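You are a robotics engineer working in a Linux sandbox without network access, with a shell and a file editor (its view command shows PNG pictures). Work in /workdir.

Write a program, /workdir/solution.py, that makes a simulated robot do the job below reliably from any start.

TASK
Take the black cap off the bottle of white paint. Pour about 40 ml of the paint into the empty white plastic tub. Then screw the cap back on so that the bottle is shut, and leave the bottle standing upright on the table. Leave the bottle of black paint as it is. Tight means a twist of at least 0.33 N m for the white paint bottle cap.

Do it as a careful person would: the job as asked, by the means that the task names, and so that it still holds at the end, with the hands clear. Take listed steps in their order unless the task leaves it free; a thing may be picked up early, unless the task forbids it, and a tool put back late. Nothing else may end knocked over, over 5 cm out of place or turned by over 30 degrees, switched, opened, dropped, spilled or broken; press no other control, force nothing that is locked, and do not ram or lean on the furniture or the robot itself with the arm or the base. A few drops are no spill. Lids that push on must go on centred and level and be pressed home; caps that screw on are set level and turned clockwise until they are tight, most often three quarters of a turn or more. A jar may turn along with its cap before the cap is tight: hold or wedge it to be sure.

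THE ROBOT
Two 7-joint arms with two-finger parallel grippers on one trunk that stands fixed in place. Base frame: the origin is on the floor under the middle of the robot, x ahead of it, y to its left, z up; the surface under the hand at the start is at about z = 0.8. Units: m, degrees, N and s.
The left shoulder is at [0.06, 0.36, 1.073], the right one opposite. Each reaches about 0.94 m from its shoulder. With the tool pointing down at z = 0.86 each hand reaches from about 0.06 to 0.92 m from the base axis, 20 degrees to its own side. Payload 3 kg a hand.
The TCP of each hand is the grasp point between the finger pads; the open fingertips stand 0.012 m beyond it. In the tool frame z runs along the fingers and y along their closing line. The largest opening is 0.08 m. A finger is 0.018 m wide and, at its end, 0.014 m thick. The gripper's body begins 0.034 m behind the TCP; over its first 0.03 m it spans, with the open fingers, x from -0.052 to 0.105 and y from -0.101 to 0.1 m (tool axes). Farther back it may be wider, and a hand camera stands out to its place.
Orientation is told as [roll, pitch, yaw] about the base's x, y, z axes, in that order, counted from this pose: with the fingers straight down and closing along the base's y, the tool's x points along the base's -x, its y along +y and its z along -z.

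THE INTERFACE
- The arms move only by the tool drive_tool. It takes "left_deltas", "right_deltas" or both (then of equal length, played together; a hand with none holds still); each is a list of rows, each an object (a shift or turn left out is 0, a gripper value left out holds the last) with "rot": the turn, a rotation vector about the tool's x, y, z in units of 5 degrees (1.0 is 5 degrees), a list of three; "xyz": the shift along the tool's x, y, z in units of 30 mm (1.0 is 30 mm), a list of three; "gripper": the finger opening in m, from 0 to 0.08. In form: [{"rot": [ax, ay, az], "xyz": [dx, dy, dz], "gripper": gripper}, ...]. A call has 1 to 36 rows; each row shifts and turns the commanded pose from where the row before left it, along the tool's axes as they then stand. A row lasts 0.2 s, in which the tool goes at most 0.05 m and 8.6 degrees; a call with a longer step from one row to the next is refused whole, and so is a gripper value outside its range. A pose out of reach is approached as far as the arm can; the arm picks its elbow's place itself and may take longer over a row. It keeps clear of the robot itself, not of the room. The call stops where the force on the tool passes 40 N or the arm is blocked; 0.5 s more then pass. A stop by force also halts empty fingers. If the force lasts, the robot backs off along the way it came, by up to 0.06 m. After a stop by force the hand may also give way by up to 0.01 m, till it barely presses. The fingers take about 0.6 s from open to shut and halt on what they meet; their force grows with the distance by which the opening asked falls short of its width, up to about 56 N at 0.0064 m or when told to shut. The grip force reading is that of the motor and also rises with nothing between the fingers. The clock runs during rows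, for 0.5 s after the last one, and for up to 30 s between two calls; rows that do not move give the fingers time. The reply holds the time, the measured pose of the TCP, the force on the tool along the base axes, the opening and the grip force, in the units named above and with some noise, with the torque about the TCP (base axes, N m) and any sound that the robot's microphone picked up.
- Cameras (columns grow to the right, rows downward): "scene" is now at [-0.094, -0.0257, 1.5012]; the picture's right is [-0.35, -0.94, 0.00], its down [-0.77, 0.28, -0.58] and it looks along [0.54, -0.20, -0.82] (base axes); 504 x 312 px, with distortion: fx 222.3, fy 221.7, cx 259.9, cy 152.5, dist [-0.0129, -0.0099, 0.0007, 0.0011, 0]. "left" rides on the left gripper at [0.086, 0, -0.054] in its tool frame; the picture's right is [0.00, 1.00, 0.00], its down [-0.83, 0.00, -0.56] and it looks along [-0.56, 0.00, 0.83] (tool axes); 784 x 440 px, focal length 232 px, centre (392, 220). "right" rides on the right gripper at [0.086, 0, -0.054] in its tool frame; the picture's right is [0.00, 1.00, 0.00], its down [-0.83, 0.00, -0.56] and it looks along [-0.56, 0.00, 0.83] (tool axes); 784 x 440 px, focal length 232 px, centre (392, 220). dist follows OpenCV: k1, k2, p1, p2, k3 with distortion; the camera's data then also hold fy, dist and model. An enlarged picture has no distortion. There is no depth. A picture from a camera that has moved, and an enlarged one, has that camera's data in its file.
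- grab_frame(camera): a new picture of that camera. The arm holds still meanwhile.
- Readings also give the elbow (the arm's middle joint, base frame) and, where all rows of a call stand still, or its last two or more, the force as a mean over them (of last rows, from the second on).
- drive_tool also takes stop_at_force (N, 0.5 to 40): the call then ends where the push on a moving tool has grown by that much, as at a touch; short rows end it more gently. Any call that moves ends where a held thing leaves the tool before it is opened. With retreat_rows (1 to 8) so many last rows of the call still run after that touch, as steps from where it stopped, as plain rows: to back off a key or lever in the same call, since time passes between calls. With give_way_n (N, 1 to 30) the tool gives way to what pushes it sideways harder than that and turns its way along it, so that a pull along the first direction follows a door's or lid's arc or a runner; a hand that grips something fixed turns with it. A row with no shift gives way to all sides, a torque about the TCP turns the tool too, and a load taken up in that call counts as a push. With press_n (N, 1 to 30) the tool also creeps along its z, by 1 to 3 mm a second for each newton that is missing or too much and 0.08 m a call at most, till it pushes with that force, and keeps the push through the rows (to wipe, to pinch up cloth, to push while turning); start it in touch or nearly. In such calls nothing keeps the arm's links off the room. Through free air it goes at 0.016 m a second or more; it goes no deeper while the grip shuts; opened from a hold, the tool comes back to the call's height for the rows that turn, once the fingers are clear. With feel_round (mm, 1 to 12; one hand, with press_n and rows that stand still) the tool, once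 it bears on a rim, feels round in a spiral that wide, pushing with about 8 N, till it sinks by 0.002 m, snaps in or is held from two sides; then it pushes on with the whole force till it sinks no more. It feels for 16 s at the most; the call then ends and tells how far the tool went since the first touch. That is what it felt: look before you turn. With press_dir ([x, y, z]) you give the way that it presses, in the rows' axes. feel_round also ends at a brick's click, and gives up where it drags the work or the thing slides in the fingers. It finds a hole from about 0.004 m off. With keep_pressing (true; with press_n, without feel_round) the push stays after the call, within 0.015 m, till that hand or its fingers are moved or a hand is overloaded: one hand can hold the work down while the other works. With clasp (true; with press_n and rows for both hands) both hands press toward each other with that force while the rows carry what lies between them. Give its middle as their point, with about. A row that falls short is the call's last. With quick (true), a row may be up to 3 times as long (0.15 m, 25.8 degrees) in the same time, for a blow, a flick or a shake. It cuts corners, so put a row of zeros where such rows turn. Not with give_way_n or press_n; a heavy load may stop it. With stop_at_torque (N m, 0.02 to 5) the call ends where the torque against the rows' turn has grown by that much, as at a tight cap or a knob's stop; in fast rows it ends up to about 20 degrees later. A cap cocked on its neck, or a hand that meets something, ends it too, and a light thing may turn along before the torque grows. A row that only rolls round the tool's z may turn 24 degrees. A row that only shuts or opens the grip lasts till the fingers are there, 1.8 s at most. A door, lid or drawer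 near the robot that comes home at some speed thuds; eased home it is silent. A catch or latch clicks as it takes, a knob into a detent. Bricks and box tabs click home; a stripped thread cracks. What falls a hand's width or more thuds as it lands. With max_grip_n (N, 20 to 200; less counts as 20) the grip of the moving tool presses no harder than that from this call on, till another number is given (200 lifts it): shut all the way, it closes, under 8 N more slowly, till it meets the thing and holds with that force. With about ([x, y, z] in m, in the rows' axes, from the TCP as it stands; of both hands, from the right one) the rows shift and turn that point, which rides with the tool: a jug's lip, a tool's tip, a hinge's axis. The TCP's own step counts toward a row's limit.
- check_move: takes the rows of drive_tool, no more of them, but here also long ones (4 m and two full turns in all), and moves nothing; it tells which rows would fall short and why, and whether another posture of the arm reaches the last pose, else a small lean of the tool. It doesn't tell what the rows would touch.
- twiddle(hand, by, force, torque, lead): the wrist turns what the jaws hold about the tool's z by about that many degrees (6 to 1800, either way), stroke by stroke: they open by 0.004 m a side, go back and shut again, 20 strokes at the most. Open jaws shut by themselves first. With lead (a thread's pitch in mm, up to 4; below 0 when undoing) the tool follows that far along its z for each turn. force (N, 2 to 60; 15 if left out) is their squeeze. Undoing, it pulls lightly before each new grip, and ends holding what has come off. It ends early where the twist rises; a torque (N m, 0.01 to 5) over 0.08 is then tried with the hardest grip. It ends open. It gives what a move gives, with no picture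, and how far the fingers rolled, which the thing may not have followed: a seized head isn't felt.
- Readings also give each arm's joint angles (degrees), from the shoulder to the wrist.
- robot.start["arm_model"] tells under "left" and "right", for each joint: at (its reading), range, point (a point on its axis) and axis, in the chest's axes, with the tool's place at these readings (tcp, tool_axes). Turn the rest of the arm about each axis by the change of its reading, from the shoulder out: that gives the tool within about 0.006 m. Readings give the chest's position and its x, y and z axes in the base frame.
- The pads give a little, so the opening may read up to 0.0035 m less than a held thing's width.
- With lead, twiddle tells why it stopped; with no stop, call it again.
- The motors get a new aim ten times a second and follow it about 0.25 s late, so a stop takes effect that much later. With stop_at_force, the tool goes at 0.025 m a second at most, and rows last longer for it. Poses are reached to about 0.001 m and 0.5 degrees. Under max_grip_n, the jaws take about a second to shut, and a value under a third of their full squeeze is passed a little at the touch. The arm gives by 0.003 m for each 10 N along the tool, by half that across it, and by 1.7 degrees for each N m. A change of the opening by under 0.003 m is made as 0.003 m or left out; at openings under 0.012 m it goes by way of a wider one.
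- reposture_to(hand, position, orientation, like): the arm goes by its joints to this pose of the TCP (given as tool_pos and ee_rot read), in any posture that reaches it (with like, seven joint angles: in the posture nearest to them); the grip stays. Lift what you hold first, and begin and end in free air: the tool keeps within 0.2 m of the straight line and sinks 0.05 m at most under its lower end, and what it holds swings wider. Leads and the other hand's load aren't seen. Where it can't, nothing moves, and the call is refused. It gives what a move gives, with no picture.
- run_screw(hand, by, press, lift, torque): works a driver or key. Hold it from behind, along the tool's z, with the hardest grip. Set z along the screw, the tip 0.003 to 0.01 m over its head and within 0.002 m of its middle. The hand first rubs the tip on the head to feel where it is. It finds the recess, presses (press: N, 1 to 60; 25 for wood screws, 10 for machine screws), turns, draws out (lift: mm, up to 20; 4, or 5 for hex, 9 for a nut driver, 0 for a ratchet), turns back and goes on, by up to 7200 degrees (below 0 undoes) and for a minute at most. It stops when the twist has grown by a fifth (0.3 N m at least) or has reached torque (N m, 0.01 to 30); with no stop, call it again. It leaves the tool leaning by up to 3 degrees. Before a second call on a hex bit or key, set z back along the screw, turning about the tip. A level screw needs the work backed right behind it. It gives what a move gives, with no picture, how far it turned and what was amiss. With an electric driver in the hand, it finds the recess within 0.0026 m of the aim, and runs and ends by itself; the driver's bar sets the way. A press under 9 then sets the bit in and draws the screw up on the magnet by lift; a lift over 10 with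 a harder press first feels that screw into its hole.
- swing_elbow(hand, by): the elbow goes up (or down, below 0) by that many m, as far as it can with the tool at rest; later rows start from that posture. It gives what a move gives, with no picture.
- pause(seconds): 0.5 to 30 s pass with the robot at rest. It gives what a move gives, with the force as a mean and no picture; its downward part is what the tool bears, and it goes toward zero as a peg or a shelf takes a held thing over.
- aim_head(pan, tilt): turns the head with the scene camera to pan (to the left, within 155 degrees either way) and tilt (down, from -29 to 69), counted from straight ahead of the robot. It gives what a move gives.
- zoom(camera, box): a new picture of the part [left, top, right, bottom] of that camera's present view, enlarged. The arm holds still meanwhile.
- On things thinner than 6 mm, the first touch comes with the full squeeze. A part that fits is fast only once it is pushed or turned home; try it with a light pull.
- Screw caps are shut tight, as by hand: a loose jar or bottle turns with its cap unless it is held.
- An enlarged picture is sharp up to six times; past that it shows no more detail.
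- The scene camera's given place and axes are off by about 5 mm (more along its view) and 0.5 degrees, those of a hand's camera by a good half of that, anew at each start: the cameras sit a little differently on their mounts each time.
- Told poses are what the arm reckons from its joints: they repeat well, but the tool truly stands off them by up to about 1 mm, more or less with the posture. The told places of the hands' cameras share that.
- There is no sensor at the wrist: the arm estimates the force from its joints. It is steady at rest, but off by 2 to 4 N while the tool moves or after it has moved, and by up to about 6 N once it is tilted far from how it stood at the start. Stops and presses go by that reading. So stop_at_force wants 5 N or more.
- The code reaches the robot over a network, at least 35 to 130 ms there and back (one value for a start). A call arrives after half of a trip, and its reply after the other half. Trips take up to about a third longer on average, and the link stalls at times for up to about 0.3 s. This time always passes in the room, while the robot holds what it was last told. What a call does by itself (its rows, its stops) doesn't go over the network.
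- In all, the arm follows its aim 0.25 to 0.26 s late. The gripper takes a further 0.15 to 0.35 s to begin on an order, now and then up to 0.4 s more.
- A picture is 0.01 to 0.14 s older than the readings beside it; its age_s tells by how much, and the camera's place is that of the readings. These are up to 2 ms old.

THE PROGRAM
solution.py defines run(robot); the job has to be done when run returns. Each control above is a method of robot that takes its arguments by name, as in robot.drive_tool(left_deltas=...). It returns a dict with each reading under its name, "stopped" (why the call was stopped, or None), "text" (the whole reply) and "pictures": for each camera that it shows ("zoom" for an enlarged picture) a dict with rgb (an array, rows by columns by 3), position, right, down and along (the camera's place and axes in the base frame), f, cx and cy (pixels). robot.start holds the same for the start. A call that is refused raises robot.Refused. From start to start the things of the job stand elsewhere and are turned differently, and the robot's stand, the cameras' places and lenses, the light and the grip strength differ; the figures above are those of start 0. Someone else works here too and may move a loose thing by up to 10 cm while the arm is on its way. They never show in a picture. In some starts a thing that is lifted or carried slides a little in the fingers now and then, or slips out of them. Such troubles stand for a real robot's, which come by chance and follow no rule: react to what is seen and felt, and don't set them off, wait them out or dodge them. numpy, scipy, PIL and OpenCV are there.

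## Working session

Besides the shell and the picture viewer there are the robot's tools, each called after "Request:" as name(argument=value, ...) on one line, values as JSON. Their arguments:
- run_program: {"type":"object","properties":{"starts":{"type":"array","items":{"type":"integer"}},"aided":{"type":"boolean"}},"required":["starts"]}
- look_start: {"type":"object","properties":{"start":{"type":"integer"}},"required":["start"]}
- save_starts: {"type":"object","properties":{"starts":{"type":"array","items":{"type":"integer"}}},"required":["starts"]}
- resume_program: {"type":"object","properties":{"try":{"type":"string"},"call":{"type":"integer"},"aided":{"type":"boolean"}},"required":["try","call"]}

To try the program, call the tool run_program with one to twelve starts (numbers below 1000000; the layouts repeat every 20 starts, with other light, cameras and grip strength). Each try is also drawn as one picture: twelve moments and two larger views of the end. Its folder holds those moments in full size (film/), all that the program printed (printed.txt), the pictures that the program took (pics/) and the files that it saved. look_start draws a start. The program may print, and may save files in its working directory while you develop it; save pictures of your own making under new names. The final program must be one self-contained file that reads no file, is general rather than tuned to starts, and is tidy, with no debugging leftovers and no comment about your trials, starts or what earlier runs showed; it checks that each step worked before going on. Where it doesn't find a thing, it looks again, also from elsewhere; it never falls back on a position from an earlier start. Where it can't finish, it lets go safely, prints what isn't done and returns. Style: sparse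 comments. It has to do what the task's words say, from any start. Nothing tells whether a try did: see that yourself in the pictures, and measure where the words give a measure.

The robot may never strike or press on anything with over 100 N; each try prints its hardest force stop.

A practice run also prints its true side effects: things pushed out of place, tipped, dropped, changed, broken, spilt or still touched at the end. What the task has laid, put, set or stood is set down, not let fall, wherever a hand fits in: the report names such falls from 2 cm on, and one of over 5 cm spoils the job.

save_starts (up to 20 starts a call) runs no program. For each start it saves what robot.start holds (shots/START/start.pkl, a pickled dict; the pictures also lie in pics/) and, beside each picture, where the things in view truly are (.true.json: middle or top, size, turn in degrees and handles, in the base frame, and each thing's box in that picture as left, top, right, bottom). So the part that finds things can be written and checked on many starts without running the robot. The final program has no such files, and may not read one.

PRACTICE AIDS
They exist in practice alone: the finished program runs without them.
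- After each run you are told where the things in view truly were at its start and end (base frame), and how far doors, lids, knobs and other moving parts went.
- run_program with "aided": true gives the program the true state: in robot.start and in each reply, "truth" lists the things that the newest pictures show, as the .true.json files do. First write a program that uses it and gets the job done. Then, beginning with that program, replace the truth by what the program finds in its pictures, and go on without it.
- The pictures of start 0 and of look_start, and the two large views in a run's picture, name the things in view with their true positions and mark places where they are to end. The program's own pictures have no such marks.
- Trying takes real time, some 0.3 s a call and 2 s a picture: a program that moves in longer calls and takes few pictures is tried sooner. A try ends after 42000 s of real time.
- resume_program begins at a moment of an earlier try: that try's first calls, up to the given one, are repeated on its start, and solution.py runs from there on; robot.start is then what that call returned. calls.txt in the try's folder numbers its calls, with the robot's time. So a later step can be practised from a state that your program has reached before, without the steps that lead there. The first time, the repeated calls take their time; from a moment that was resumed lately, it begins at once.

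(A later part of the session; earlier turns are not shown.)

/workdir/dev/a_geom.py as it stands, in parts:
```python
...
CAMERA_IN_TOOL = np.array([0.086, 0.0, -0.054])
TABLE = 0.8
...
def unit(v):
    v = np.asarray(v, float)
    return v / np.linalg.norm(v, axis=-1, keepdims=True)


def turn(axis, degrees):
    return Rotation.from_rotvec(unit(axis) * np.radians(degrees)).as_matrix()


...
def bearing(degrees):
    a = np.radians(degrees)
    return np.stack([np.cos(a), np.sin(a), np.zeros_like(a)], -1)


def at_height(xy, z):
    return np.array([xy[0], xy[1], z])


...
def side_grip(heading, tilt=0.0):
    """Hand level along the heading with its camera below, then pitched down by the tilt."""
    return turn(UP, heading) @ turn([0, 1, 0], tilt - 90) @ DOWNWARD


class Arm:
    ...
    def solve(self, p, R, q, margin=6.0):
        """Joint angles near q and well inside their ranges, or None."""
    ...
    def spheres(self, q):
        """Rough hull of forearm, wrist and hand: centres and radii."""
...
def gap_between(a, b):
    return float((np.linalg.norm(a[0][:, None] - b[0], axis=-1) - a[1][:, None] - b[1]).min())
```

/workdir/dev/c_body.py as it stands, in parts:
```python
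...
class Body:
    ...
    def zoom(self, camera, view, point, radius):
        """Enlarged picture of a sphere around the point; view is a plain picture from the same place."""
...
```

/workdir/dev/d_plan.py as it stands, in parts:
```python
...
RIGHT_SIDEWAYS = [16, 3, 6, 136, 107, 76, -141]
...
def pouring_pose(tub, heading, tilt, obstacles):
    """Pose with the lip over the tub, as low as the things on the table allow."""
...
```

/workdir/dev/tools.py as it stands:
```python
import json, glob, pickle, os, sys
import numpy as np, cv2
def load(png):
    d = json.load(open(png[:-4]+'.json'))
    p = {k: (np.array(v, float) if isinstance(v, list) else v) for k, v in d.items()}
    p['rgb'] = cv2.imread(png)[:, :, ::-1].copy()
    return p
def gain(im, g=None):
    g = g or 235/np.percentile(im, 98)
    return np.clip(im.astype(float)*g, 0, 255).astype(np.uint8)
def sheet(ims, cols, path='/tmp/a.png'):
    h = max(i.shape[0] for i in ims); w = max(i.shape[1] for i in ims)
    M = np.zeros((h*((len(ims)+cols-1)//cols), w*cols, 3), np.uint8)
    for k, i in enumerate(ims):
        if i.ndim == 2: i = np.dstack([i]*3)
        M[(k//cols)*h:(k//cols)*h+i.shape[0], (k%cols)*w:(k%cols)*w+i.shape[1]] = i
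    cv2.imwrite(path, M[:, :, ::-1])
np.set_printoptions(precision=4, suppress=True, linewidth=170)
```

```bash
cd /workdir; cut -c1-260 runs/012_start7/log.txt
```

```text
{'name': 'white paint bottle cap', 'centre': [0.501, 0.001, 1.169], 'size': [0.031, 0.031, 0.016], 'yaw': -171.0, 'tilt': 0, 'foot_top_z': [1.161, 1.177]}
begin hand -179.3 q7 -139.8 cap -171.0 bottle 137.0 rel 52.0 TL [-0.03, -0.09, 0.19] TR [-0.26, 0.48, -0.53] FL [-0.4, -0.2, 4.6] FR [0.2, 1.1, -5.0] rrot [85.4, -89.8, 4.2] wR 0.0483 
move hand 177.9 q7 -142.5 cap -173.0 bottle 137.0 rel 50.0 TL [0.05, -0.02, 0.28] TR [-0.2, 0.41, -0.62] FL [0.5, 0.1, 4.2] FR [-1.1, 0.9, -5.2] rrot [91.8, -89.8, -2.3] wR 0.0483 
rest hand 177.9 q7 -142.5 cap -173.0 bottle 137.0 rel 50.0 TL [0.06, -0.01, 0.28] TR [-0.18, 0.42, -0.61] FL [0.2, 0.3, 4.1] FR [-0.9, 0.7, -5.3] rrot [93.0, -89.8, -3.5] wR 0.0483 
move hand 174.9 q7 -145.6 cap -176.0 bottle 137.0 rel 47.0 TL [0.18, -0.05, 0.36] TR [-0.2, 0.44, -0.77] FL [-0.2, -0.6, 3.4] FR [-1.0, 1.4, -4.7] rrot [79.7, -89.8, 9.7] wR 0.0483 
rest hand 174.9 q7 -145.6 cap -176.0 bottle 137.0 rel 47.0 TL [0.18, -0.05, 0.36] TR [-0.18, 0.45, -0.75] FL [-0.1, -0.6, 3.2] FR [-0.8, 1.4, -4.6] rrot [79.6, -89.8, 9.7] wR 0.0483 
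move hand 172.0 q7 -148.5 cap -179.0 bottle 137.0 rel 44.0 TL [-0.12, 0.08, 0.35] TR [-0.13, 0.43, -0.84] FL [1.2, -0.2, 3.6] FR [-1.4, 0.1, -5.5] rrot [83.2, -89.9, 6.0] wR 0.0483 
rest hand 172.0 q7 -148.5 cap -179.0 bottle 137.0 rel 44.0 TL [-0.11, 0.07, 0.34] TR [-0.15, 0.42, -0.84] FL [1.3, -0.5, 3.8] FR [-1.6, 0.3, -5.6] rrot [87.5, -89.9, 1.8] wR 0.0483 
move hand 169.0 q7 -151.5 cap 178.0 bottle 136.0 rel 42.0 TL [0.07, 0.22, 0.49] TR [-0.24, 0.52, -0.9] FL [-0.5, -0.7, 3.8] FR [0.5, 2.0, -5.5] rrot [71.8, -89.7, 17.3] wR 0.0483 
rest hand 169.0 q7 -151.6 cap 178.0 bottle 136.0 rel 42.0 TL [0.08, 0.22, 0.49] TR [-0.2, 0.52, -0.93] FL [-0.7, -0.4, 4.2] FR [0.1, 1.6, -6.1] rrot [79.0, -89.7, 10.1] wR 0.0483 
move hand 166.1 q7 -154.3 cap 175.0 bottle 136.0 rel 39.0 TL [-0.13, 0.23, 0.42] TR [-0.08, 0.53, -1.12] FL [-0.8, -0.4, 4.4] FR [-0.8, 2.3, -5.6] rrot [102.3, -89.6, -13.3] wR 0.0483 
rest hand 166.0 q7 -154.4 cap 175.0 bottle 136.0 rel 39.0 TL [-0.12, 0.23, 0.39] TR [-0.07, 0.53, -1.09] FL [-0.5, -0.5, 4.5] FR [-0.9, 2.3, -5.7] rrot [100.6, -89.6, -11.6] wR 0.0483 
move hand 163.3 q7 -157.3 cap 172.0 bottle 136.0 rel 36.0 TL [0.05, 0.18, 0.56] TR [-0.12, 0.47, -1.05] FL [1.0, -0.6, 3.1] FR [-0.6, 2.0, -4.7] rrot [83.3, -89.7, 5.6] wR 0.0483 
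rest hand 163.3 q7 -157.3 cap 172.0 bottle 136.0 rel 36.0 TL [0.05, 0.16, 0.55] TR [-0.13, 0.45, -1.04] FL [1.3, -0.7, 2.9] FR [-0.8, 2.1, -4.3] rrot [79.1, -89.7, 9.9] wR 0.0483 
move hand 160.3 q7 -160.3 cap 169.0 bottle 136.0 rel 33.0 TL [0.02, 0.09, 0.46] TR [-0.06, 0.49, -1.01] FL [0.3, -0.5, 4.2] FR [0.4, 1.8, -6.3] rrot [74.0, -89.7, 14.9] wR 0.0483 
rest hand 160.1 q7 -160.5 cap 169.0 bottle 136.0 rel 33.0 TL [0.01, 0.09, 0.38] TR [-0.06, 0.49, -0.92] FL [0.3, -0.5, 4.2] FR [0.4, 1.8, -6.3] rrot [81.1, -89.7, 8.0] wR 0.0483 
move hand 157.3 q7 -163.3 cap 166.0 bottle 135.0 rel 31.0 TL [-0.06, 0.18, 0.51] TR [0.11, 0.47, -1.03] FL [0.5, -0.2, 3.8] FR [0.4, 1.8, -5.5] rrot [81.2, -89.7, 7.7] wR 0.0483 
rest hand 157.5 q7 -163.1 cap 166.0 bottle 136.0 rel 30.0 TL [-0.32, 0.18, 0.81] TR [-0.54, 0.49, -1.25] FL [1.2, -2.4, 3.3] FR [0.3, 4.7, -4.9] rrot [77.3, -89.8, 11.4] wR 0.0493 
move hand 155.1 q7 -165.5 cap 166.0 bottle 136.0 rel 30.0 TL [0.0, 0.09, 0.99] TR [-0.22, 0.53, -1.33] FL [-0.2, -1.0, 3.0] FR [0.5, 1.1, -5.0] rrot [82.2, -89.7, 6.1] wR 0.0496 
rest hand 155.0 q7 -165.5 cap 166.0 bottle 136.0 rel 30.0 TL [0.09, 0.09, 0.99] TR [-0.05, 0.51, -1.37] FL [0.1, -0.1, 4.0] FR [0.0, -0.3, -5.8] rrot [94.0, -89.7, -5.7] wR 0.0496 
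move hand 152.0 q7 -168.5 cap 167.0 bottle 136.0 rel 31.0 TL [0.0, 0.08, 0.87] TR [-0.19, 0.43, -1.28] FL [0.9, -1.0, 3.0] FR [-0.4, 1.4, -5.0] rrot [90.5, -89.8, -2.0] wR 0.0496 
rest hand 152.0 q7 -168.6 cap 167.0 bottle 136.0 rel 31.0 TL [-0.01, 0.08, 0.85] TR [-0.21, 0.42, -1.27] FL [1.0, -1.0, 3.0] FR [-0.6, 1.6, -4.9] rrot [87.2, -89.8, 1.3] wR 0.0496 
move hand 148.7 q7 -171.8 cap 167.0 bottle 137.0 rel 30.0 TL [0.08, 0.21, 0.67] TR [-0.22, 0.43, -1.27] FL [0.3, -1.3, 3.2] FR [-1.7, 0.8, -5.0] rrot [87.5, -89.9, 1.2] wR 0.0496 
rest hand 148.7 q7 -171.8 cap 167.0 bottle 137.0 rel 30.0 TL [0.09, 0.21, 0.67] TR [-0.22, 0.44, -1.27] FL [0.3, -1.4, 3.3] FR [-1.7, 0.9, -5.2] rrot [87.1, -89.8, 1.6] wR 0.0499 
move hand 145.3 q7 -175.2 cap 167.0 bottle 137.0 rel 30.0 TL [-0.06, 0.14, 0.61] TR [-0.25, 0.45, -1.19] FL [0.1, -0.8, 3.1] FR [-2.2, 1.8, -4.3] rrot [96.4, -89.8, -7.4] wR 0.0499 
rest hand 145.3 q7 -175.2 cap 167.0 bottle 137.0 rel 30.0 TL [-0.04, 0.14, 0.61] TR [-0.27, 0.44, -1.18] FL [-0.1, -0.8, 3.2] FR [-2.1, 1.7, -4.2] rrot [98.0, -89.8, -9.0] wR 0.0499 
move hand 143.0 q7 -177.5 cap 167.0 bottle 137.0 rel 30.0 TL [-0.17, 0.06, 0.86] TR [-0.42, 0.45, -1.34] FL [-0.1, -1.1, 3.1] FR [-1.5, 2.3, -3.1] rrot [95.4, -89.8, -6.7] wR 0.0499 
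rest hand 143.0 q7 -177.5 cap 167.0 bottle 137.0 rel 30.0 TL [-0.18, 0.05, 0.85] TR [-0.43, 0.45, -1.34] FL [-0.1, -1.0, 3.0] FR [-1.6, 2.2, -2.9] rrot [92.9, -89.8, -4.3] wR 0.0499 
move hand 140.2 q7 -180.3 cap 166.0 bottle 136.0 rel 30.0 TL [0.12, 0.12, 0.95] TR [-0.36, 0.46, -1.49] FL [0.0, -1.7, 3.1] FR [-0.7, 1.5, -3.4] rrot [96.3, -89.8, -8.0] wR 0.0499 
rest hand 140.1 q7 -180.4 cap 166.0 bottle 136.0 rel 30.0 TL [0.11, 0.11, 0.93] TR [-0.36, 0.47, -1.47] FL [-0.1, -1.8, 3.0] FR [-0.6, 1.5, -3.3] rrot [95.5, -89.8, -7.1] wR 0.0499 
move hand 137.4 q7 -183.2 cap 165.0 bottle 135.0 rel 30.0 TL [0.0, 0.03, 1.15] TR [-0.39, 0.44, -1.68] FL [1.3, -1.9, 3.2] FR [-1.9, 1.6, -3.3] rrot [98.8, -89.9, -10.7] wR 0.0496 
rest hand 137.3 q7 -183.2 cap 165.0 bottle 135.0 rel 30.0 TL [0.0, 0.03, 1.15] TR [-0.4, 0.43, -1.68] FL [1.4, -1.9, 2.9] FR [-2.2, 1.6, -2.8] rrot [97.7, -89.9, -9.6] wR 0.0496 
move hand 134.6 q7 -186.0 cap 165.0 bottle 135.0 rel 30.0 TL [-0.1, 0.09, 1.2] TR [-0.34, 0.51, -1.82] FL [-0.3, -1.8, 3.2] FR [-1.2, 1.7, -4.0] rrot [91.3, -89.7, -3.4] wR 0.0499 
rest hand 134.6 q7 -186.0 cap 165.0 bottle 135.0 rel 30.0 TL [-0.1, 0.1, 1.18] TR [-0.34, 0.52, -1.79] FL [-0.4, -1.8, 3.2] FR [-0.9, 1.5, -3.9] rrot [92.9, -89.7, -5.0] wR 0.0499 
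move hand 131.2 q7 -189.3 cap 165.0 bottle 135.0 rel 30.0 TL [0.23, 0.04, 1.14] TR [-0.4, 0.51, -1.5] FL [0.2, -2.0, 3.2] FR [-0.5, 2.2, -3.9] rrot [96.0, -89.7, -7.8] wR 0.0499 
rest hand 131.2 q7 -189.3 cap 165.0 bottle 135.0 rel 30.0 TL [0.23, 0.01, 1.11] TR [-0.38, 0.49, -1.49] FL [0.2, -1.8, 3.3] FR [-0.7, 2.1, -3.8] rrot [92.1, -89.8, -3.9] wR 0.0499 
move hand 128.3 q7 -192.2 cap 165.0 bottle 135.0 rel 30.0 TL [0.19, 0.14, 0.97] TR [-0.4, 0.48, -1.4] FL [0.8, -2.2, 3.2] FR [-0.6, 2.2, -3.7] rrot [89.6, -89.8, -1.2] wR 0.0499 
rest hand 128.0 q7 -192.5 cap 165.0 bottle 135.0 rel 30.0 TL [0.18, 0.14, 0.94] TR [-0.41, 0.49, -1.4] FL [0.8, -2.2, 3.2] FR [-0.6, 2.2, -3.6] rrot [89.5, -89.8, -1.1] wR 0.0499 
move hand 125.0 q7 -195.5 cap 166.0 bottle 136.0 rel 30.0 TL [0.14, 0.02, 0.85] TR [-0.35, 0.49, -1.21] FL [0.5, -2.8, 2.9] FR [-0.2, 2.1, -4.0] rrot [91.8, -89.8, -3.2] wR 0.0499 
rest hand 125.0 q7 -195.5 cap 166.0 bottle 136.0 rel 30.0 TL [0.15, 0.02, 0.85] TR [-0.35, 0.49, -1.2] FL [0.5, -2.8, 3.1] FR [-0.2, 2.1, -4.1] rrot [91.4, -89.8, -2.8] wR 0.0499 
move hand 121.6 q7 -198.8 cap 166.0 bottle 136.0 rel 30.0 TL [0.18, 0.03, 0.75] TR [-0.39, 0.45, -1.15] FL [1.1, -2.3, 3.1] FR [-1.6, 1.5, -3.2] rrot [110.8, -89.8, -22.0] wR 0.0499 
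rest hand 121.3 q7 -199.1 cap 166.0 bottle 136.0 rel 30.0 TL [0.11, 0.01, 0.58] TR [-0.31, 0.51, -0.94] FL [0.3, -2.2, 3.5] FR [0.1, 2.1, -3.7] rrot [99.1, -89.7, -10.1] wR 0.0499 
move hand 118.6 q7 -201.7 cap 166.0 bottle 136.0 rel 30.0 TL [0.11, 0.07, 0.6] TR [-0.37, 0.45, -1.1] FL [0.7, -2.3, 3.4] FR [-0.7, 2.0, -3.4] rrot [107.4, -89.7, -18.5] wR 0.0499 
rest hand 118.1 q7 -202.2 cap 165.0 bottle 135.0 rel 30.0 TL [0.05, 0.05, 0.33] TR [-0.28, 0.42, -0.86] FL [0.8, -1.5, 3.8] FR [-0.9, -0.4, -3.3] rrot [129.3, -89.7, -40.0] wR 0.0499 
move hand 115.6 q7 -204.8 cap 164.0 bottle 134.0 rel 30.0 TL [0.17, 0.05, 0.8] TR [-0.26, 0.46, -1.13] FL [0.1, -1.3, 3.9] FR [-0.2, 0.3, -3.7] rrot [115.2, -89.7, -26.5] wR 0.0499 
rest hand 115.6 q7 -204.8 cap 164.0 bottle 134.0 rel 30.0 TL [0.17, 0.06, 0.79] TR [-0.33, 0.45, -1.1] FL [0.3, -1.9, 3.4] FR [-0.2, 1.3, -3.2] rrot [117.6, -89.7, -28.8] wR 0.0499 
back hand 117.3 q7 -203.1 cap 166.0 bottle 135.0 rel 31.0 TL [0.03, 0.09, 0.08] TR [-0.17, 0.36, -0.43] FL [0.4, -1.4, 3.7] FR [-0.4, 1.6, -5.1] rrot [128.6, -89.7, -38.7] wR 0.0499 
back hand 119.0 q7 -201.3 cap 168.0 bottle 136.0 rel 32.0 TL [0.08, 0.17, -0.56] TR [-0.25, 0.39, 0.26] FL [0.9, -1.1, 3.3] FR [-0.9, 0.5, -4.4] rrot [138.5, -89.7, -47.4] wR 0.0499 
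back hand 122.1 q7 -198.2 cap 171.0 bottle 137.0 rel 34.0 TL [0.21, 0.01, -0.63] TR [-0.23, 0.39, 0.35] FL [1.7, -0.5, 3.5] FR [-0.8, 0.7, -4.2] rrot [150.3, -89.7, -59.2] wR 0.0499 
back hand 124.9 q7 -195.4 cap 174.0 bottle 137.0 rel 37.0 TL [0.09, 0.29, -0.59] TR [-0.22, 0.37, 0.35] FL [1.9, -0.5, 3.8] FR [-0.9, 0.6, -4.4] rrot [154.3, -89.7, -63.1] wR 0.0499 
back hand 127.8 q7 -192.4 cap 177.0 bottle 136.0 rel 41.0 TL [0.16, 0.18, -0.53] TR [-0.22, 0.38, 0.28] FL [1.4, -0.1, 3.1] FR [-0.8, 0.6, -4.4] rrot [157.0, -89.7, -66.0] wR 0.0499 
back hand 131.1 q7 -189.1 cap 180.0 bottle 136.0 rel 44.0 TL [0.15, 0.18, -0.45] TR [-0.2, 0.37, 0.18] FL [1.5, -0.4, 3.2] FR [-0.9, 0.7, -4.4] rrot [158.7, -89.7, -67.8] wR 0.0499 
back hand 134.2 q7 -186.0 cap -177.0 bottle 136.0 rel 47.0 TL [0.1, 0.09, -0.33] TR [-0.2, 0.36, 0.09] FL [1.7, -0.1, 3.4] FR [-1.0, 0.6, -4.4] rrot [159.1, -89.7, -68.4] wR 0.0499 
back hand 137.7 q7 -182.6 cap -174.0 bottle 136.0 rel 50.0 TL [0.09, 0.03, -0.16] TR [-0.21, 0.36, 0.01] FL [1.5, -0.1, 3.3] FR [-0.8, 0.8, -4.4] rrot [158.5, -89.7, -68.0] wR 0.0499 
back hand 140.7 q7 -179.5 cap -171.0 bottle 136.0 rel 53.0 TL [-0.02, 0.15, -0.24] TR [-0.21, 0.37, -0.08] FL [1.7, 0.1, 3.3] FR [-0.7, 0.7, -4.4] rrot [157.8, -89.7, -67.4] wR 0.0499 
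back hand 143.7 q7 -176.6 cap -168.0 bottle 136.0 rel 56.0 TL [-0.02, 0.06, -0.19] TR [-0.23, 0.38, -0.17] FL [1.1, -0.1, 3.6] FR [-0.8, 0.8, -4.3] rrot [156.8, -89.7, -66.5] wR 0.0499 
back hand 146.9 q7 -173.4 cap -164.0 bottle 135.0 rel 61.0 TL [0.14, -0.03, -0.09] TR [-0.23, 0.37, -0.24] FL [0.9, -0.1, 3.8] FR [-0.8, 0.8, -4.3] rrot [155.4, -89.7, -65.3] wR 0.0499 
back hand 150.0 q7 -170.3 cap -161.0 bottle 135.0 rel 64.0 TL [-0.01, 0.08, -0.07] TR [-0.23, 0.38, -0.24] FL [0.7, 0.0, 3.9] FR [-0.7, 0.8, -4.3] rrot [154.9, -89.7, -64.7] wR 0.0499 
time_s: 159.3
left_tool_pos: [0.5005, 0.0003, 1.1727]
left_ee_rot: [-0.3, -0.1, 150.0]
left_contact_force: [0.7, 0.0, 3.9]
left_mean force: [0.72, 0.04, 3.86]
left_torque: [-0.01, 0.08, -0.07]
left_gripper_width: 0.0294
left_grasp_force: 59.9
left_joint angles: [16.2, 1.2, 23.4, 102.1, -0.8, 77.0, -170.3]
left_elbow: [0.1301, 0.3061, 1.3869]
right_tool_pos: [0.4998, 0.0001, 1.0788]
right_ee_rot: [154.9, -89.7, -64.7]
right_contact_force: [-0.7, 0.8, -4.3]
right_mean force: [-0.7, 0.75, -4.3]
right_torque: [-0.23, 0.38, -0.24]
right_gripper_width: 0.0499
right_grasp_force: 62.2
right_joint angles: [17.9, 3.4, 3.8, 135.8, 106.7, 76.2, -141.2]
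right_elbow: [0.155, -0.3239, 1.3828]
chest position: [-0.0001, -0.0, 1.073]
chest axes: [[1.0, 0.0, 0.0], [0.0, 1.0, 0.0], [0.0, 0.0, 1.0]]
head pan, tilt: [-8.8, 47.1]
```

```bash
cd /workdir; ls runs/011_start7/pics | grep png | tr '\n' ' '; cat dev/mont.py; python3 - <<'EOF'
import sys; sys.path.insert(0,'dev')
from tools import *
ims=[]
for s in (7,13,1008,2009):
    f=sorted(glob.glob(f'runs/011_start{s}/pics/*.png'))
    r=[x for x in f if x.endswith('right.png')]; l=[x for x in f if x.endswith('left.png')]
    print(r[:2], l[:2])
    r=[x for x in r if '000_' not in x]; l=[x for x in l if '000_' not in x]
    ims+= [load(l[0])['rgb'], load(r[0])['rgb']]
sheet(ims,2)
EOF
```

```text
000_left.png 000_right.png 000_scene.png 003_right.png 004_left.png 008_left.png 009_zoom.png 011_left.png 012_zoom.png 017_left.png 018_zoom.png 028_right.png 032_right.png 033_zoom.png 035_left.png 036_zoom.png 042_left.png 043_zoom.png 057_left.png 058_zoom.png 059_right.png 060_zoom.png 066_left.png 067_zoom.png 076_left.png 077_zoom.png import sys
from PIL import Image
out=sys.argv[1]; cols=int(sys.argv[2]); sc=float(sys.argv[3]); fs=sys.argv[4:]
ims=[Image.open(f).convert('RGB') for f in fs]
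ims=[i.resize((int(i.width*sc),int(i.height*sc)),Image.LANCZOS) for i in ims]
w=max(i.width for i in ims);h=max(i.height for i in ims)
M=Image.new('RGB',(w*cols,h*((len(ims)+cols-1)//cols)))
for k,i in enumerate(ims): M.paste(i,((k%cols)*w,(k//cols)*h))
M.save(out)
['runs/011_start7/pics/000_right.png', 'runs/011_start7/pics/003_right.png'] ['runs/011_start7/pics/000_left.png', 'runs/011_start7/pics/004_left.png']
['runs/011_start13/pics/000_right.png', 'runs/011_start13/pics/003_right.png'] ['runs/011_start13/pics/000_left.png', 'runs/011_start13/pics/004_left.png']
['runs/011_start1008/pics/000_right.png', 'runs/011_start1008/pics/003_right.png'] ['runs/011_start1008/pics/000_left.png', 'runs/011_start1008/pics/004_left.png']
['runs/011_start2009/pics/000_right.png', 'runs/011_start2009/pics/003_right.png'] ['runs/011_start2009/pics/000_left.png', 'runs/011_start2009/pics/004_left.png']
```

View /tmp/a.png

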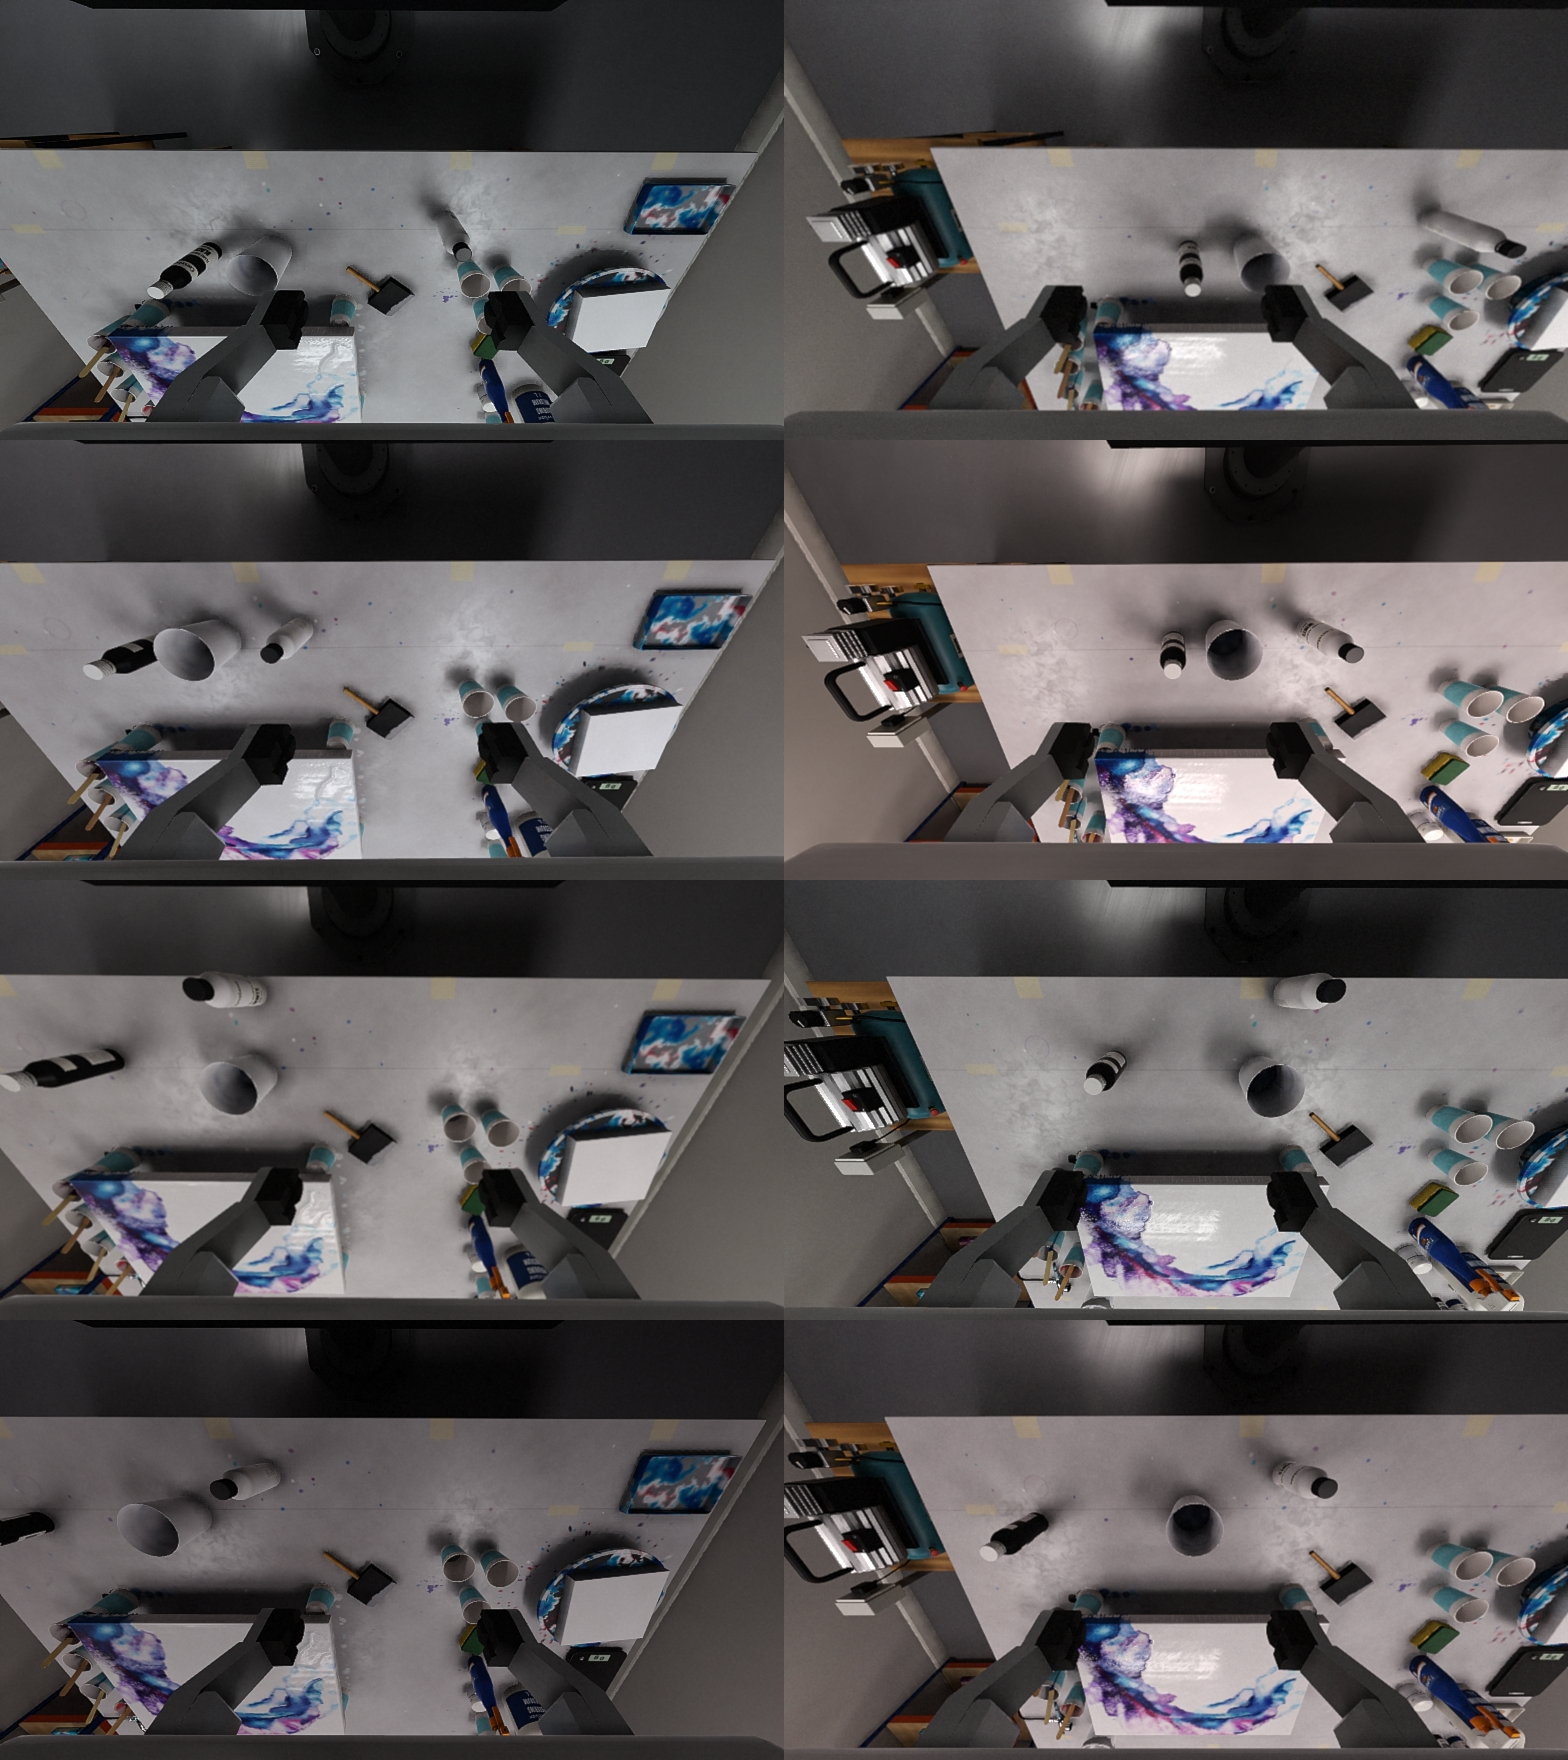

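```bash
cd /workdir; grep "^P" runs/008_start1/printed.txt | tr '\n' ';'; echo;  grep "^P" runs/008_start4/printed.txt | tr '\n' ';'; python3 - <<'EOF'
import sys; sys.path.insert(0,'dev')
from tools import *
ims=[]
for s in (1,4):
    f=sorted(glob.glob(f'runs/008_start{s}/pics/*zoom.png'))
    print(len(f), [os.path.basename(x)[:3] for x in f])
    for x in f[-10:-1]:
        im=load(x)['rgb']; ims.append(gain(im[:,132:652],1.5))
sheet(ims[:9],3); sheet(ims[9:],3,'/tmp/b.png')
EOF
```

```text
P 55.40 246.2 frac 0.00;P 58.90 241.9 frac 0.00;P 63.00 235.3 frac 0.00;P 64.10 233.1 frac 0.00;P 64.80 231.6 frac 0.00;P 65.90 229.0 frac 0.00;P 67.30 225.4 frac 0.00;P 67.90 223.7 frac 0.00;P 69.10 220.1 frac 0.00;P 69.70 218.1 frac 0.00;P 71.20 212.4 frac 0.00;P 71.70 210.4 frac 0.00;P 73.40 202.4 frac 0.00;P 73.70 200.8 frac 0.00;P 75.20 191.8 frac 0.04;P 75.60 189.1 frac 0.18;P 76.50 182.4 frac 0.49;P 76.90 179.2 frac 0.78;P 77.80 171.4 frac 0.73;P 78.40 165.9 frac 0.96;P 79.50 155.5 frac 0.92;P 80.00 150.6 frac 0.90;
P 55.20 246.4 frac 0.00;P 58.80 242.1 frac 0.00;P 63.00 235.3 frac 0.00;P 63.80 233.7 frac 0.00;P 65.10 230.9 frac 0.00;P 66.20 228.3 frac 0.00;P 66.90 226.5 frac 0.00;P 68.20 222.9 frac 0.00;P 68.90 220.7 frac 0.00;P 70.00 217.0 frac 0.00;P 71.10 212.8 frac 0.00;P 71.70 210.4 frac 0.00;P 73.10 203.9 frac 0.00;P 74.20 198.0 frac 0.00;P 74.60 195.6 frac 0.00;P 76.40 183.2 frac 0.00;P 76.80 180.0 frac 0.00;P 77.90 170.5 frac 0.00;P 79.10 159.3 frac 0.00;P 79.90 151.6 frac 0.00;P 81.10 139.7 frac 0.00;P 82.00 130.6 frac 0.00;P 82.90 121.4 frac 0.00;P 84.00 110.2 frac 0.20;P 84.90 101.0 frac 0.78;P 85.30 96.9 frac 0.84;P 86.30 86.8 frac 0.92;P 86.70 82.8 frac 0.92;P 87.40 75.9 frac 0.90;P 88.10 69.1 frac 0.94;28 ['009', '012', '040', '048', '052', '056', '059', '063',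 '066', '070', '073', '077', '080', '084', '087', '091', '094', '097', '101', '105', '108', '112', '115', '119', '122', '126', '129', '142']
36 ['009', '012', '038', '046', '050', '054', '057', '061', '064', '068', '071', '075', '078', '082', '085', '089', '092', '095', '099', '102', '106', '109', '112', '116', '119', '122', '126', '129', '133', '136', '140', '143', '147', '150', '154', '163']
```

View /tmp/a.png

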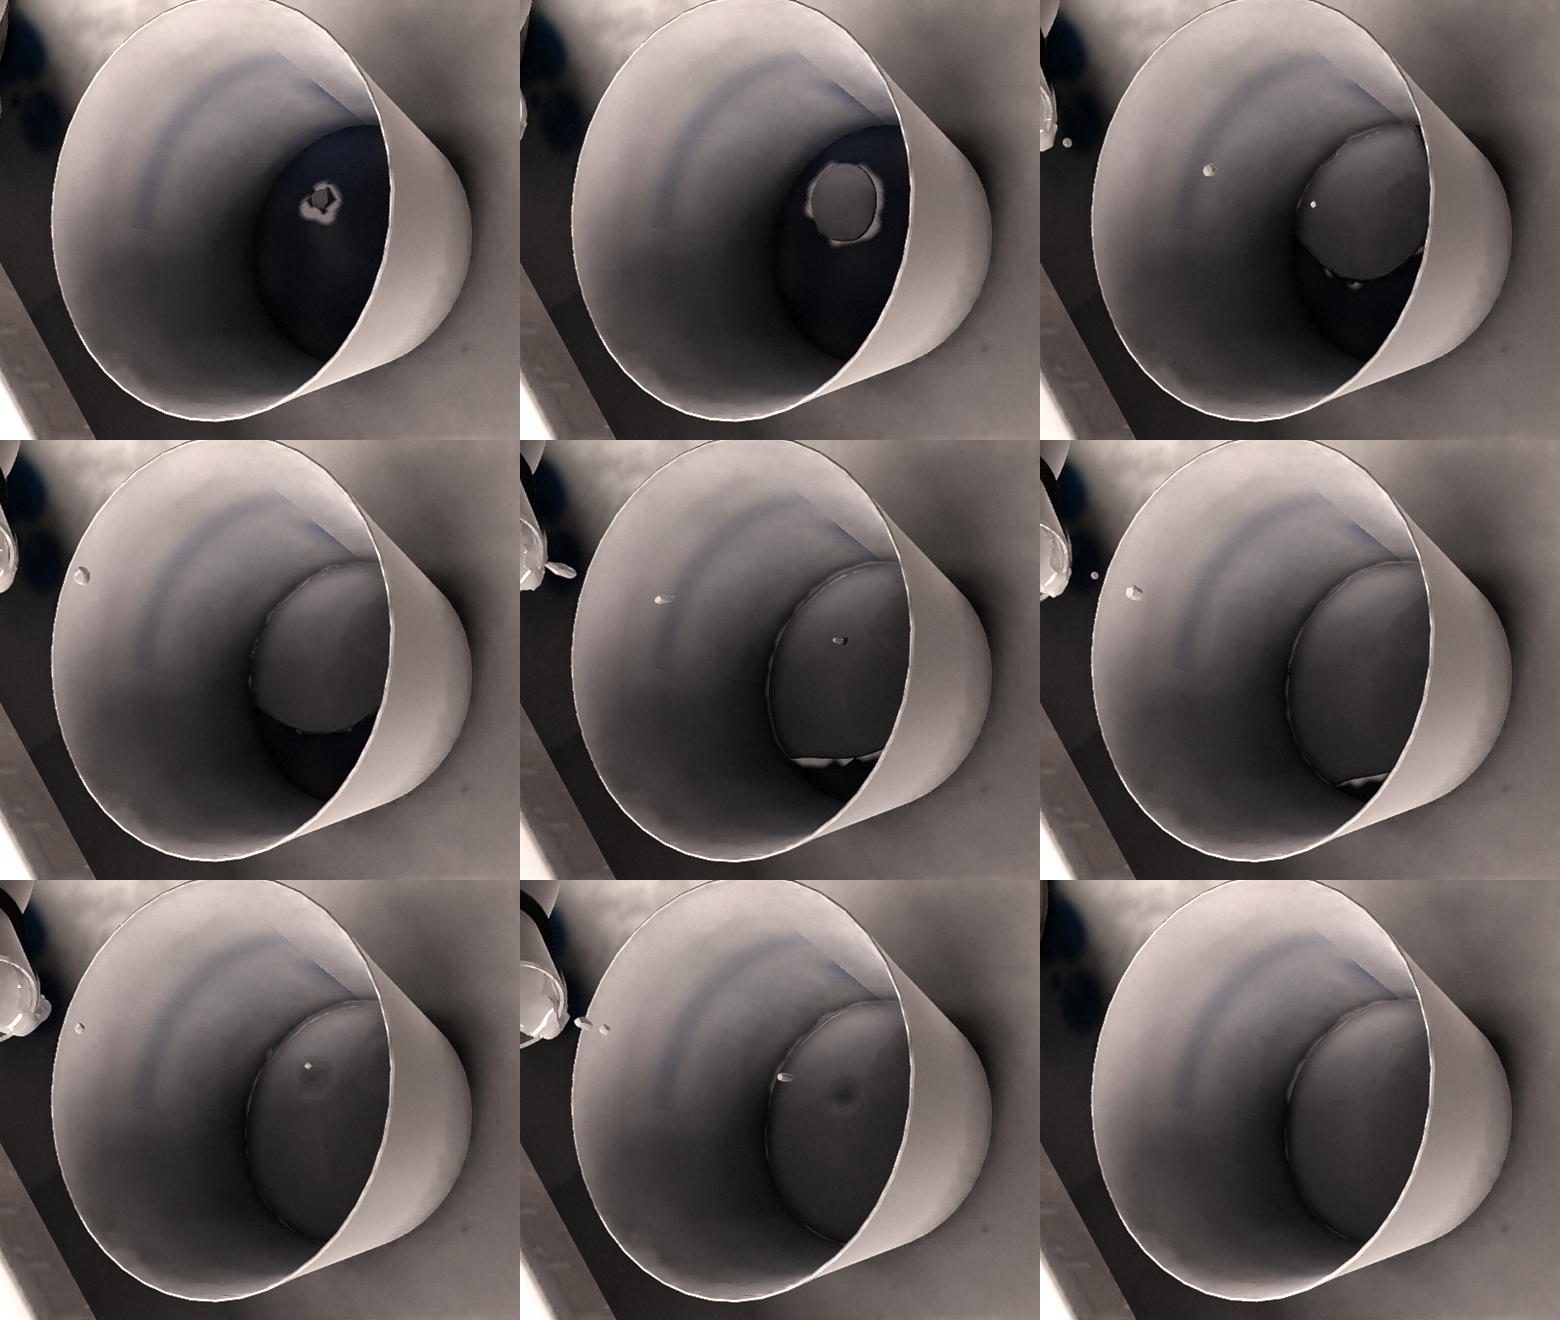

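```bash
cd /workdir; cat > /tmp/w.py <<'EOF'
import sys, time; sys.path.insert(0,'dev')
from tools import *
for f in ('a_geom','b_vis0','c_body','d_plan'): exec(open(f'dev/{f}.py').read())
def watch2(tub, az, roll, out, H, lean):
    camera = at_height(tub, TABLE + H) - out * bearing(az)
    sight = unit(at_height(tub, TABLE) - camera)
    pitch = np.degrees(np.arccos(-sight[2])) - lean
    R = turn(sight, -roll) @ side_grip(az, 90 - pitch)
    return camera - R @ CAMERA_IN_TOOL, R
for s in range(20):
    st = pickle.load(open(f'shots/{s}/start.pkl','rb'))
    arms = {h: Arm(st,h) for h in ('left','right')}
    tr = {}
    for f in glob.glob(f'shots/{s}/pics/*.true.json'):
        d = json.load(open(f)); d = d['things'] if isinstance(d, dict) and 'things' in d else d
        for t in d: tr[t['name']] = np.array(t['centre'])
    T, K = tr['used mixing tub'], tr.get('black paint bottle')
    sh = arms['left'].points[0]; az = np.degrees(np.arctan2(T[1]-sh[1], T[0]-sh[0]))
    res = []
    pours = {}
    for hd in (90,75,105,60,45,30):
        q = RIGHT_SIDEWAYS; S = []
        for tilt in (35,60,80,95):
            p,R = pouring_pose(T,hd,tilt,[K] if K is not None else []); q = arms['right'].solve(p,R,q,margin=8)
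            if q is None: break
            if tilt>=60: S.append(arms['right'].spheres(q))
            if tilt==80: z=p[2]
        else: pours[hd]=(np.vstack([a[0] for a in S]), np.hstack([a[1] for a in S])), z
    zmin = min(v[1] for v in pours.values()); hd = min([h for h in pours if pours[h][1] < zmin+0.005], key=lambda h: abs(h-85))
    for roll in (60,75,90,100):
      for daz in (0,-25,-50):
        for H,out in ((0.36,0.075),(0.42,0.085),(0.5,0.095)):
            p,R = watch2(T, az+daz, roll, out, H, 15)
            q = arms['left'].solve(p,R,[30,15,0,105,35,35,roll/2],margin=10)
            if q is not None and q[3]>25: res.append((round(gap_between(arms['left'].spheres(q), pours[hd][0]),3), roll,daz,H,int(q[3]),int(q[6])))
    res.sort(reverse=True)
    print(s, T[:2], 'hd',hd, len(res), res[:3], [r for r in res if r[1:4]==(75,0,0.42)])
EOF
python3 /tmp/w.py
```

```text
0 [ 0.668 -0.184] hd 90 9 [(0.114, 100, 0, 0.5, 61, 85), (0.11, 90, 0, 0.5, 47, 77), (0.067, 100, 0, 0.42, 73, 81)] [(0.047, 75, 0, 0.42, 43, 63)]
1 [ 0.731 -0.328] hd 90 0 [] []
2 [ 0.496 -0.091] hd 90 36 [(0.119, 100, 0, 0.5, 111, 80), (0.111, 100, -25, 0.5, 94, 54), (0.108, 90, 0, 0.5, 106, 71)] [(0.045, 75, 0, 0.42, 108, 56)]
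3 [ 0.541 -0.166] hd 90 27 [(0.119, 100, 0, 0.5, 93, 83), (0.11, 100, -25, 0.5, 70, 58), (0.108, 90, 0, 0.5, 87, 74)] [(0.044, 75, 0, 0.42, 88, 58)]
4 [ 0.517 -0.166] hd 90 30 [(0.119, 100, 0, 0.5, 97, 82), (0.109, 100, -25, 0.5, 75, 57), (0.107, 90, 0, 0.5, 91, 73)] [(0.043, 75, 0, 0.42, 92, 58)]
5 [ 0.565 -0.225] hd 90 17 [(0.119, 100, 0, 0.5, 77, 84), (0.109, 100, -25, 0.5, 36, 63), (0.107, 90, 0, 0.5, 69, 75)] [(0.043, 75, 0, 0.42, 68, 60)]
6 [ 0.557 -0.089] hd 105 34 [(0.117, 100, 0, 0.5, 103, 82), (0.104, 100, -25, 0.5, 83, 55), (0.104, 90, 0, 0.5, 97, 73)] [(0.039, 75, 0, 0.42, 98, 57)]
7 [ 0.689 -0.152] hd 45 9 [(0.083, 100, 0, 0.5, 63, 84), (0.083, 90, 0, 0.5, 51, 76), (0.045, 100, -25, 0.36, 44, 59)] [(0.034, 75, 0, 0.42, 47, 62)]
8 [ 0.541 -0.163] hd 90 27 [(0.119, 100, 0, 0.5, 94, 83), (0.11, 100, -25, 0.5, 71, 57), (0.108, 90, 0, 0.5, 88, 74)] [(0.044, 75, 0, 0.42, 88, 58)]
9 [ 0.542 -0.315] hd 90 7 [(0.107, 100, 0, 0.5, 55, 87), (0.105, 90, 0, 0.5, 32, 81), (0.071, 100, 0, 0.42, 68, 83)] []
10 [ 0.49  -0.114] hd 75 36 [(0.117, 100, -25, 0.5, 91, 55), (0.112, 100, 0, 0.5, 109, 80), (0.11, 90, 0, 0.5, 103, 72)] [(0.051, 75, 0, 0.42, 105, 56)]
11 [ 0.533 -0.326] hd 105 6 [(0.095, 100, 0, 0.5, 52, 87), (0.064, 100, 0, 0.42, 67, 83), (0.056, 90, 0, 0.42, 56, 76)] []
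12 [ 0.502 -0.057] hd 90 36 [(0.117, 100, 0, 0.5, 114, 79), (0.112, 100, -25, 0.5, 98, 53), (0.109, 90, 0, 0.5, 110, 71)] [(0.046, 75, 0, 0.42, 112, 55)]
13 [ 0.553 -0.241] hd 30 15 [(0.08, 100, 0, 0.5, 76, 84), (0.08, 90, 0, 0.5, 67, 76), (0.08, 75, 0, 0.5, 49, 64)] [(0.03, 75, 0, 0.42, 66, 61)]
14 [ 0.765 -0.326] hd 90 0 [] []
15 [ 0.614 -0.163] hd 60 18 [(0.115, 100, -25, 0.5, 47, 61), (0.099, 100, 0, 0.5, 81, 83), (0.098, 90, 0, 0.5, 73, 75)] [(0.052, 75, 0, 0.42, 72, 59)]
16 [ 0.587 -0.27 ] hd 75 8 [(0.113, 100, 0, 0.5, 59, 86), (0.11, 90, 0, 0.5, 43, 79), (0.069, 100, 0, 0.42, 71, 82)] [(0.05, 75, 0, 0.42, 37, 64)]
17 [ 0.506 -0.158] hd 90 33 [(0.119, 100, 0, 0.5, 100, 82), (0.109, 100, -25, 0.5, 79, 56), (0.107, 90, 0, 0.5, 94, 73)] [(0.043, 75, 0, 0.42, 95, 58)]
18 [ 0.56  -0.228] hd 90 17 [(0.119, 100, 0, 0.5, 78, 84), (0.109, 100, -25, 0.5, 38, 63), (0.107, 90, 0, 0.5, 69, 75)] [(0.043, 75, 0, 0.42, 68, 60)]
19 [ 0.496 -0.249] hd 90 21 [(0.119, 100, 0, 0.5, 84, 84), (0.106, 100, -25, 0.5, 55, 60), (0.105, 90, 0, 0.5, 77, 75)] [(0.04, 75, 0, 0.42, 77, 60)]
```

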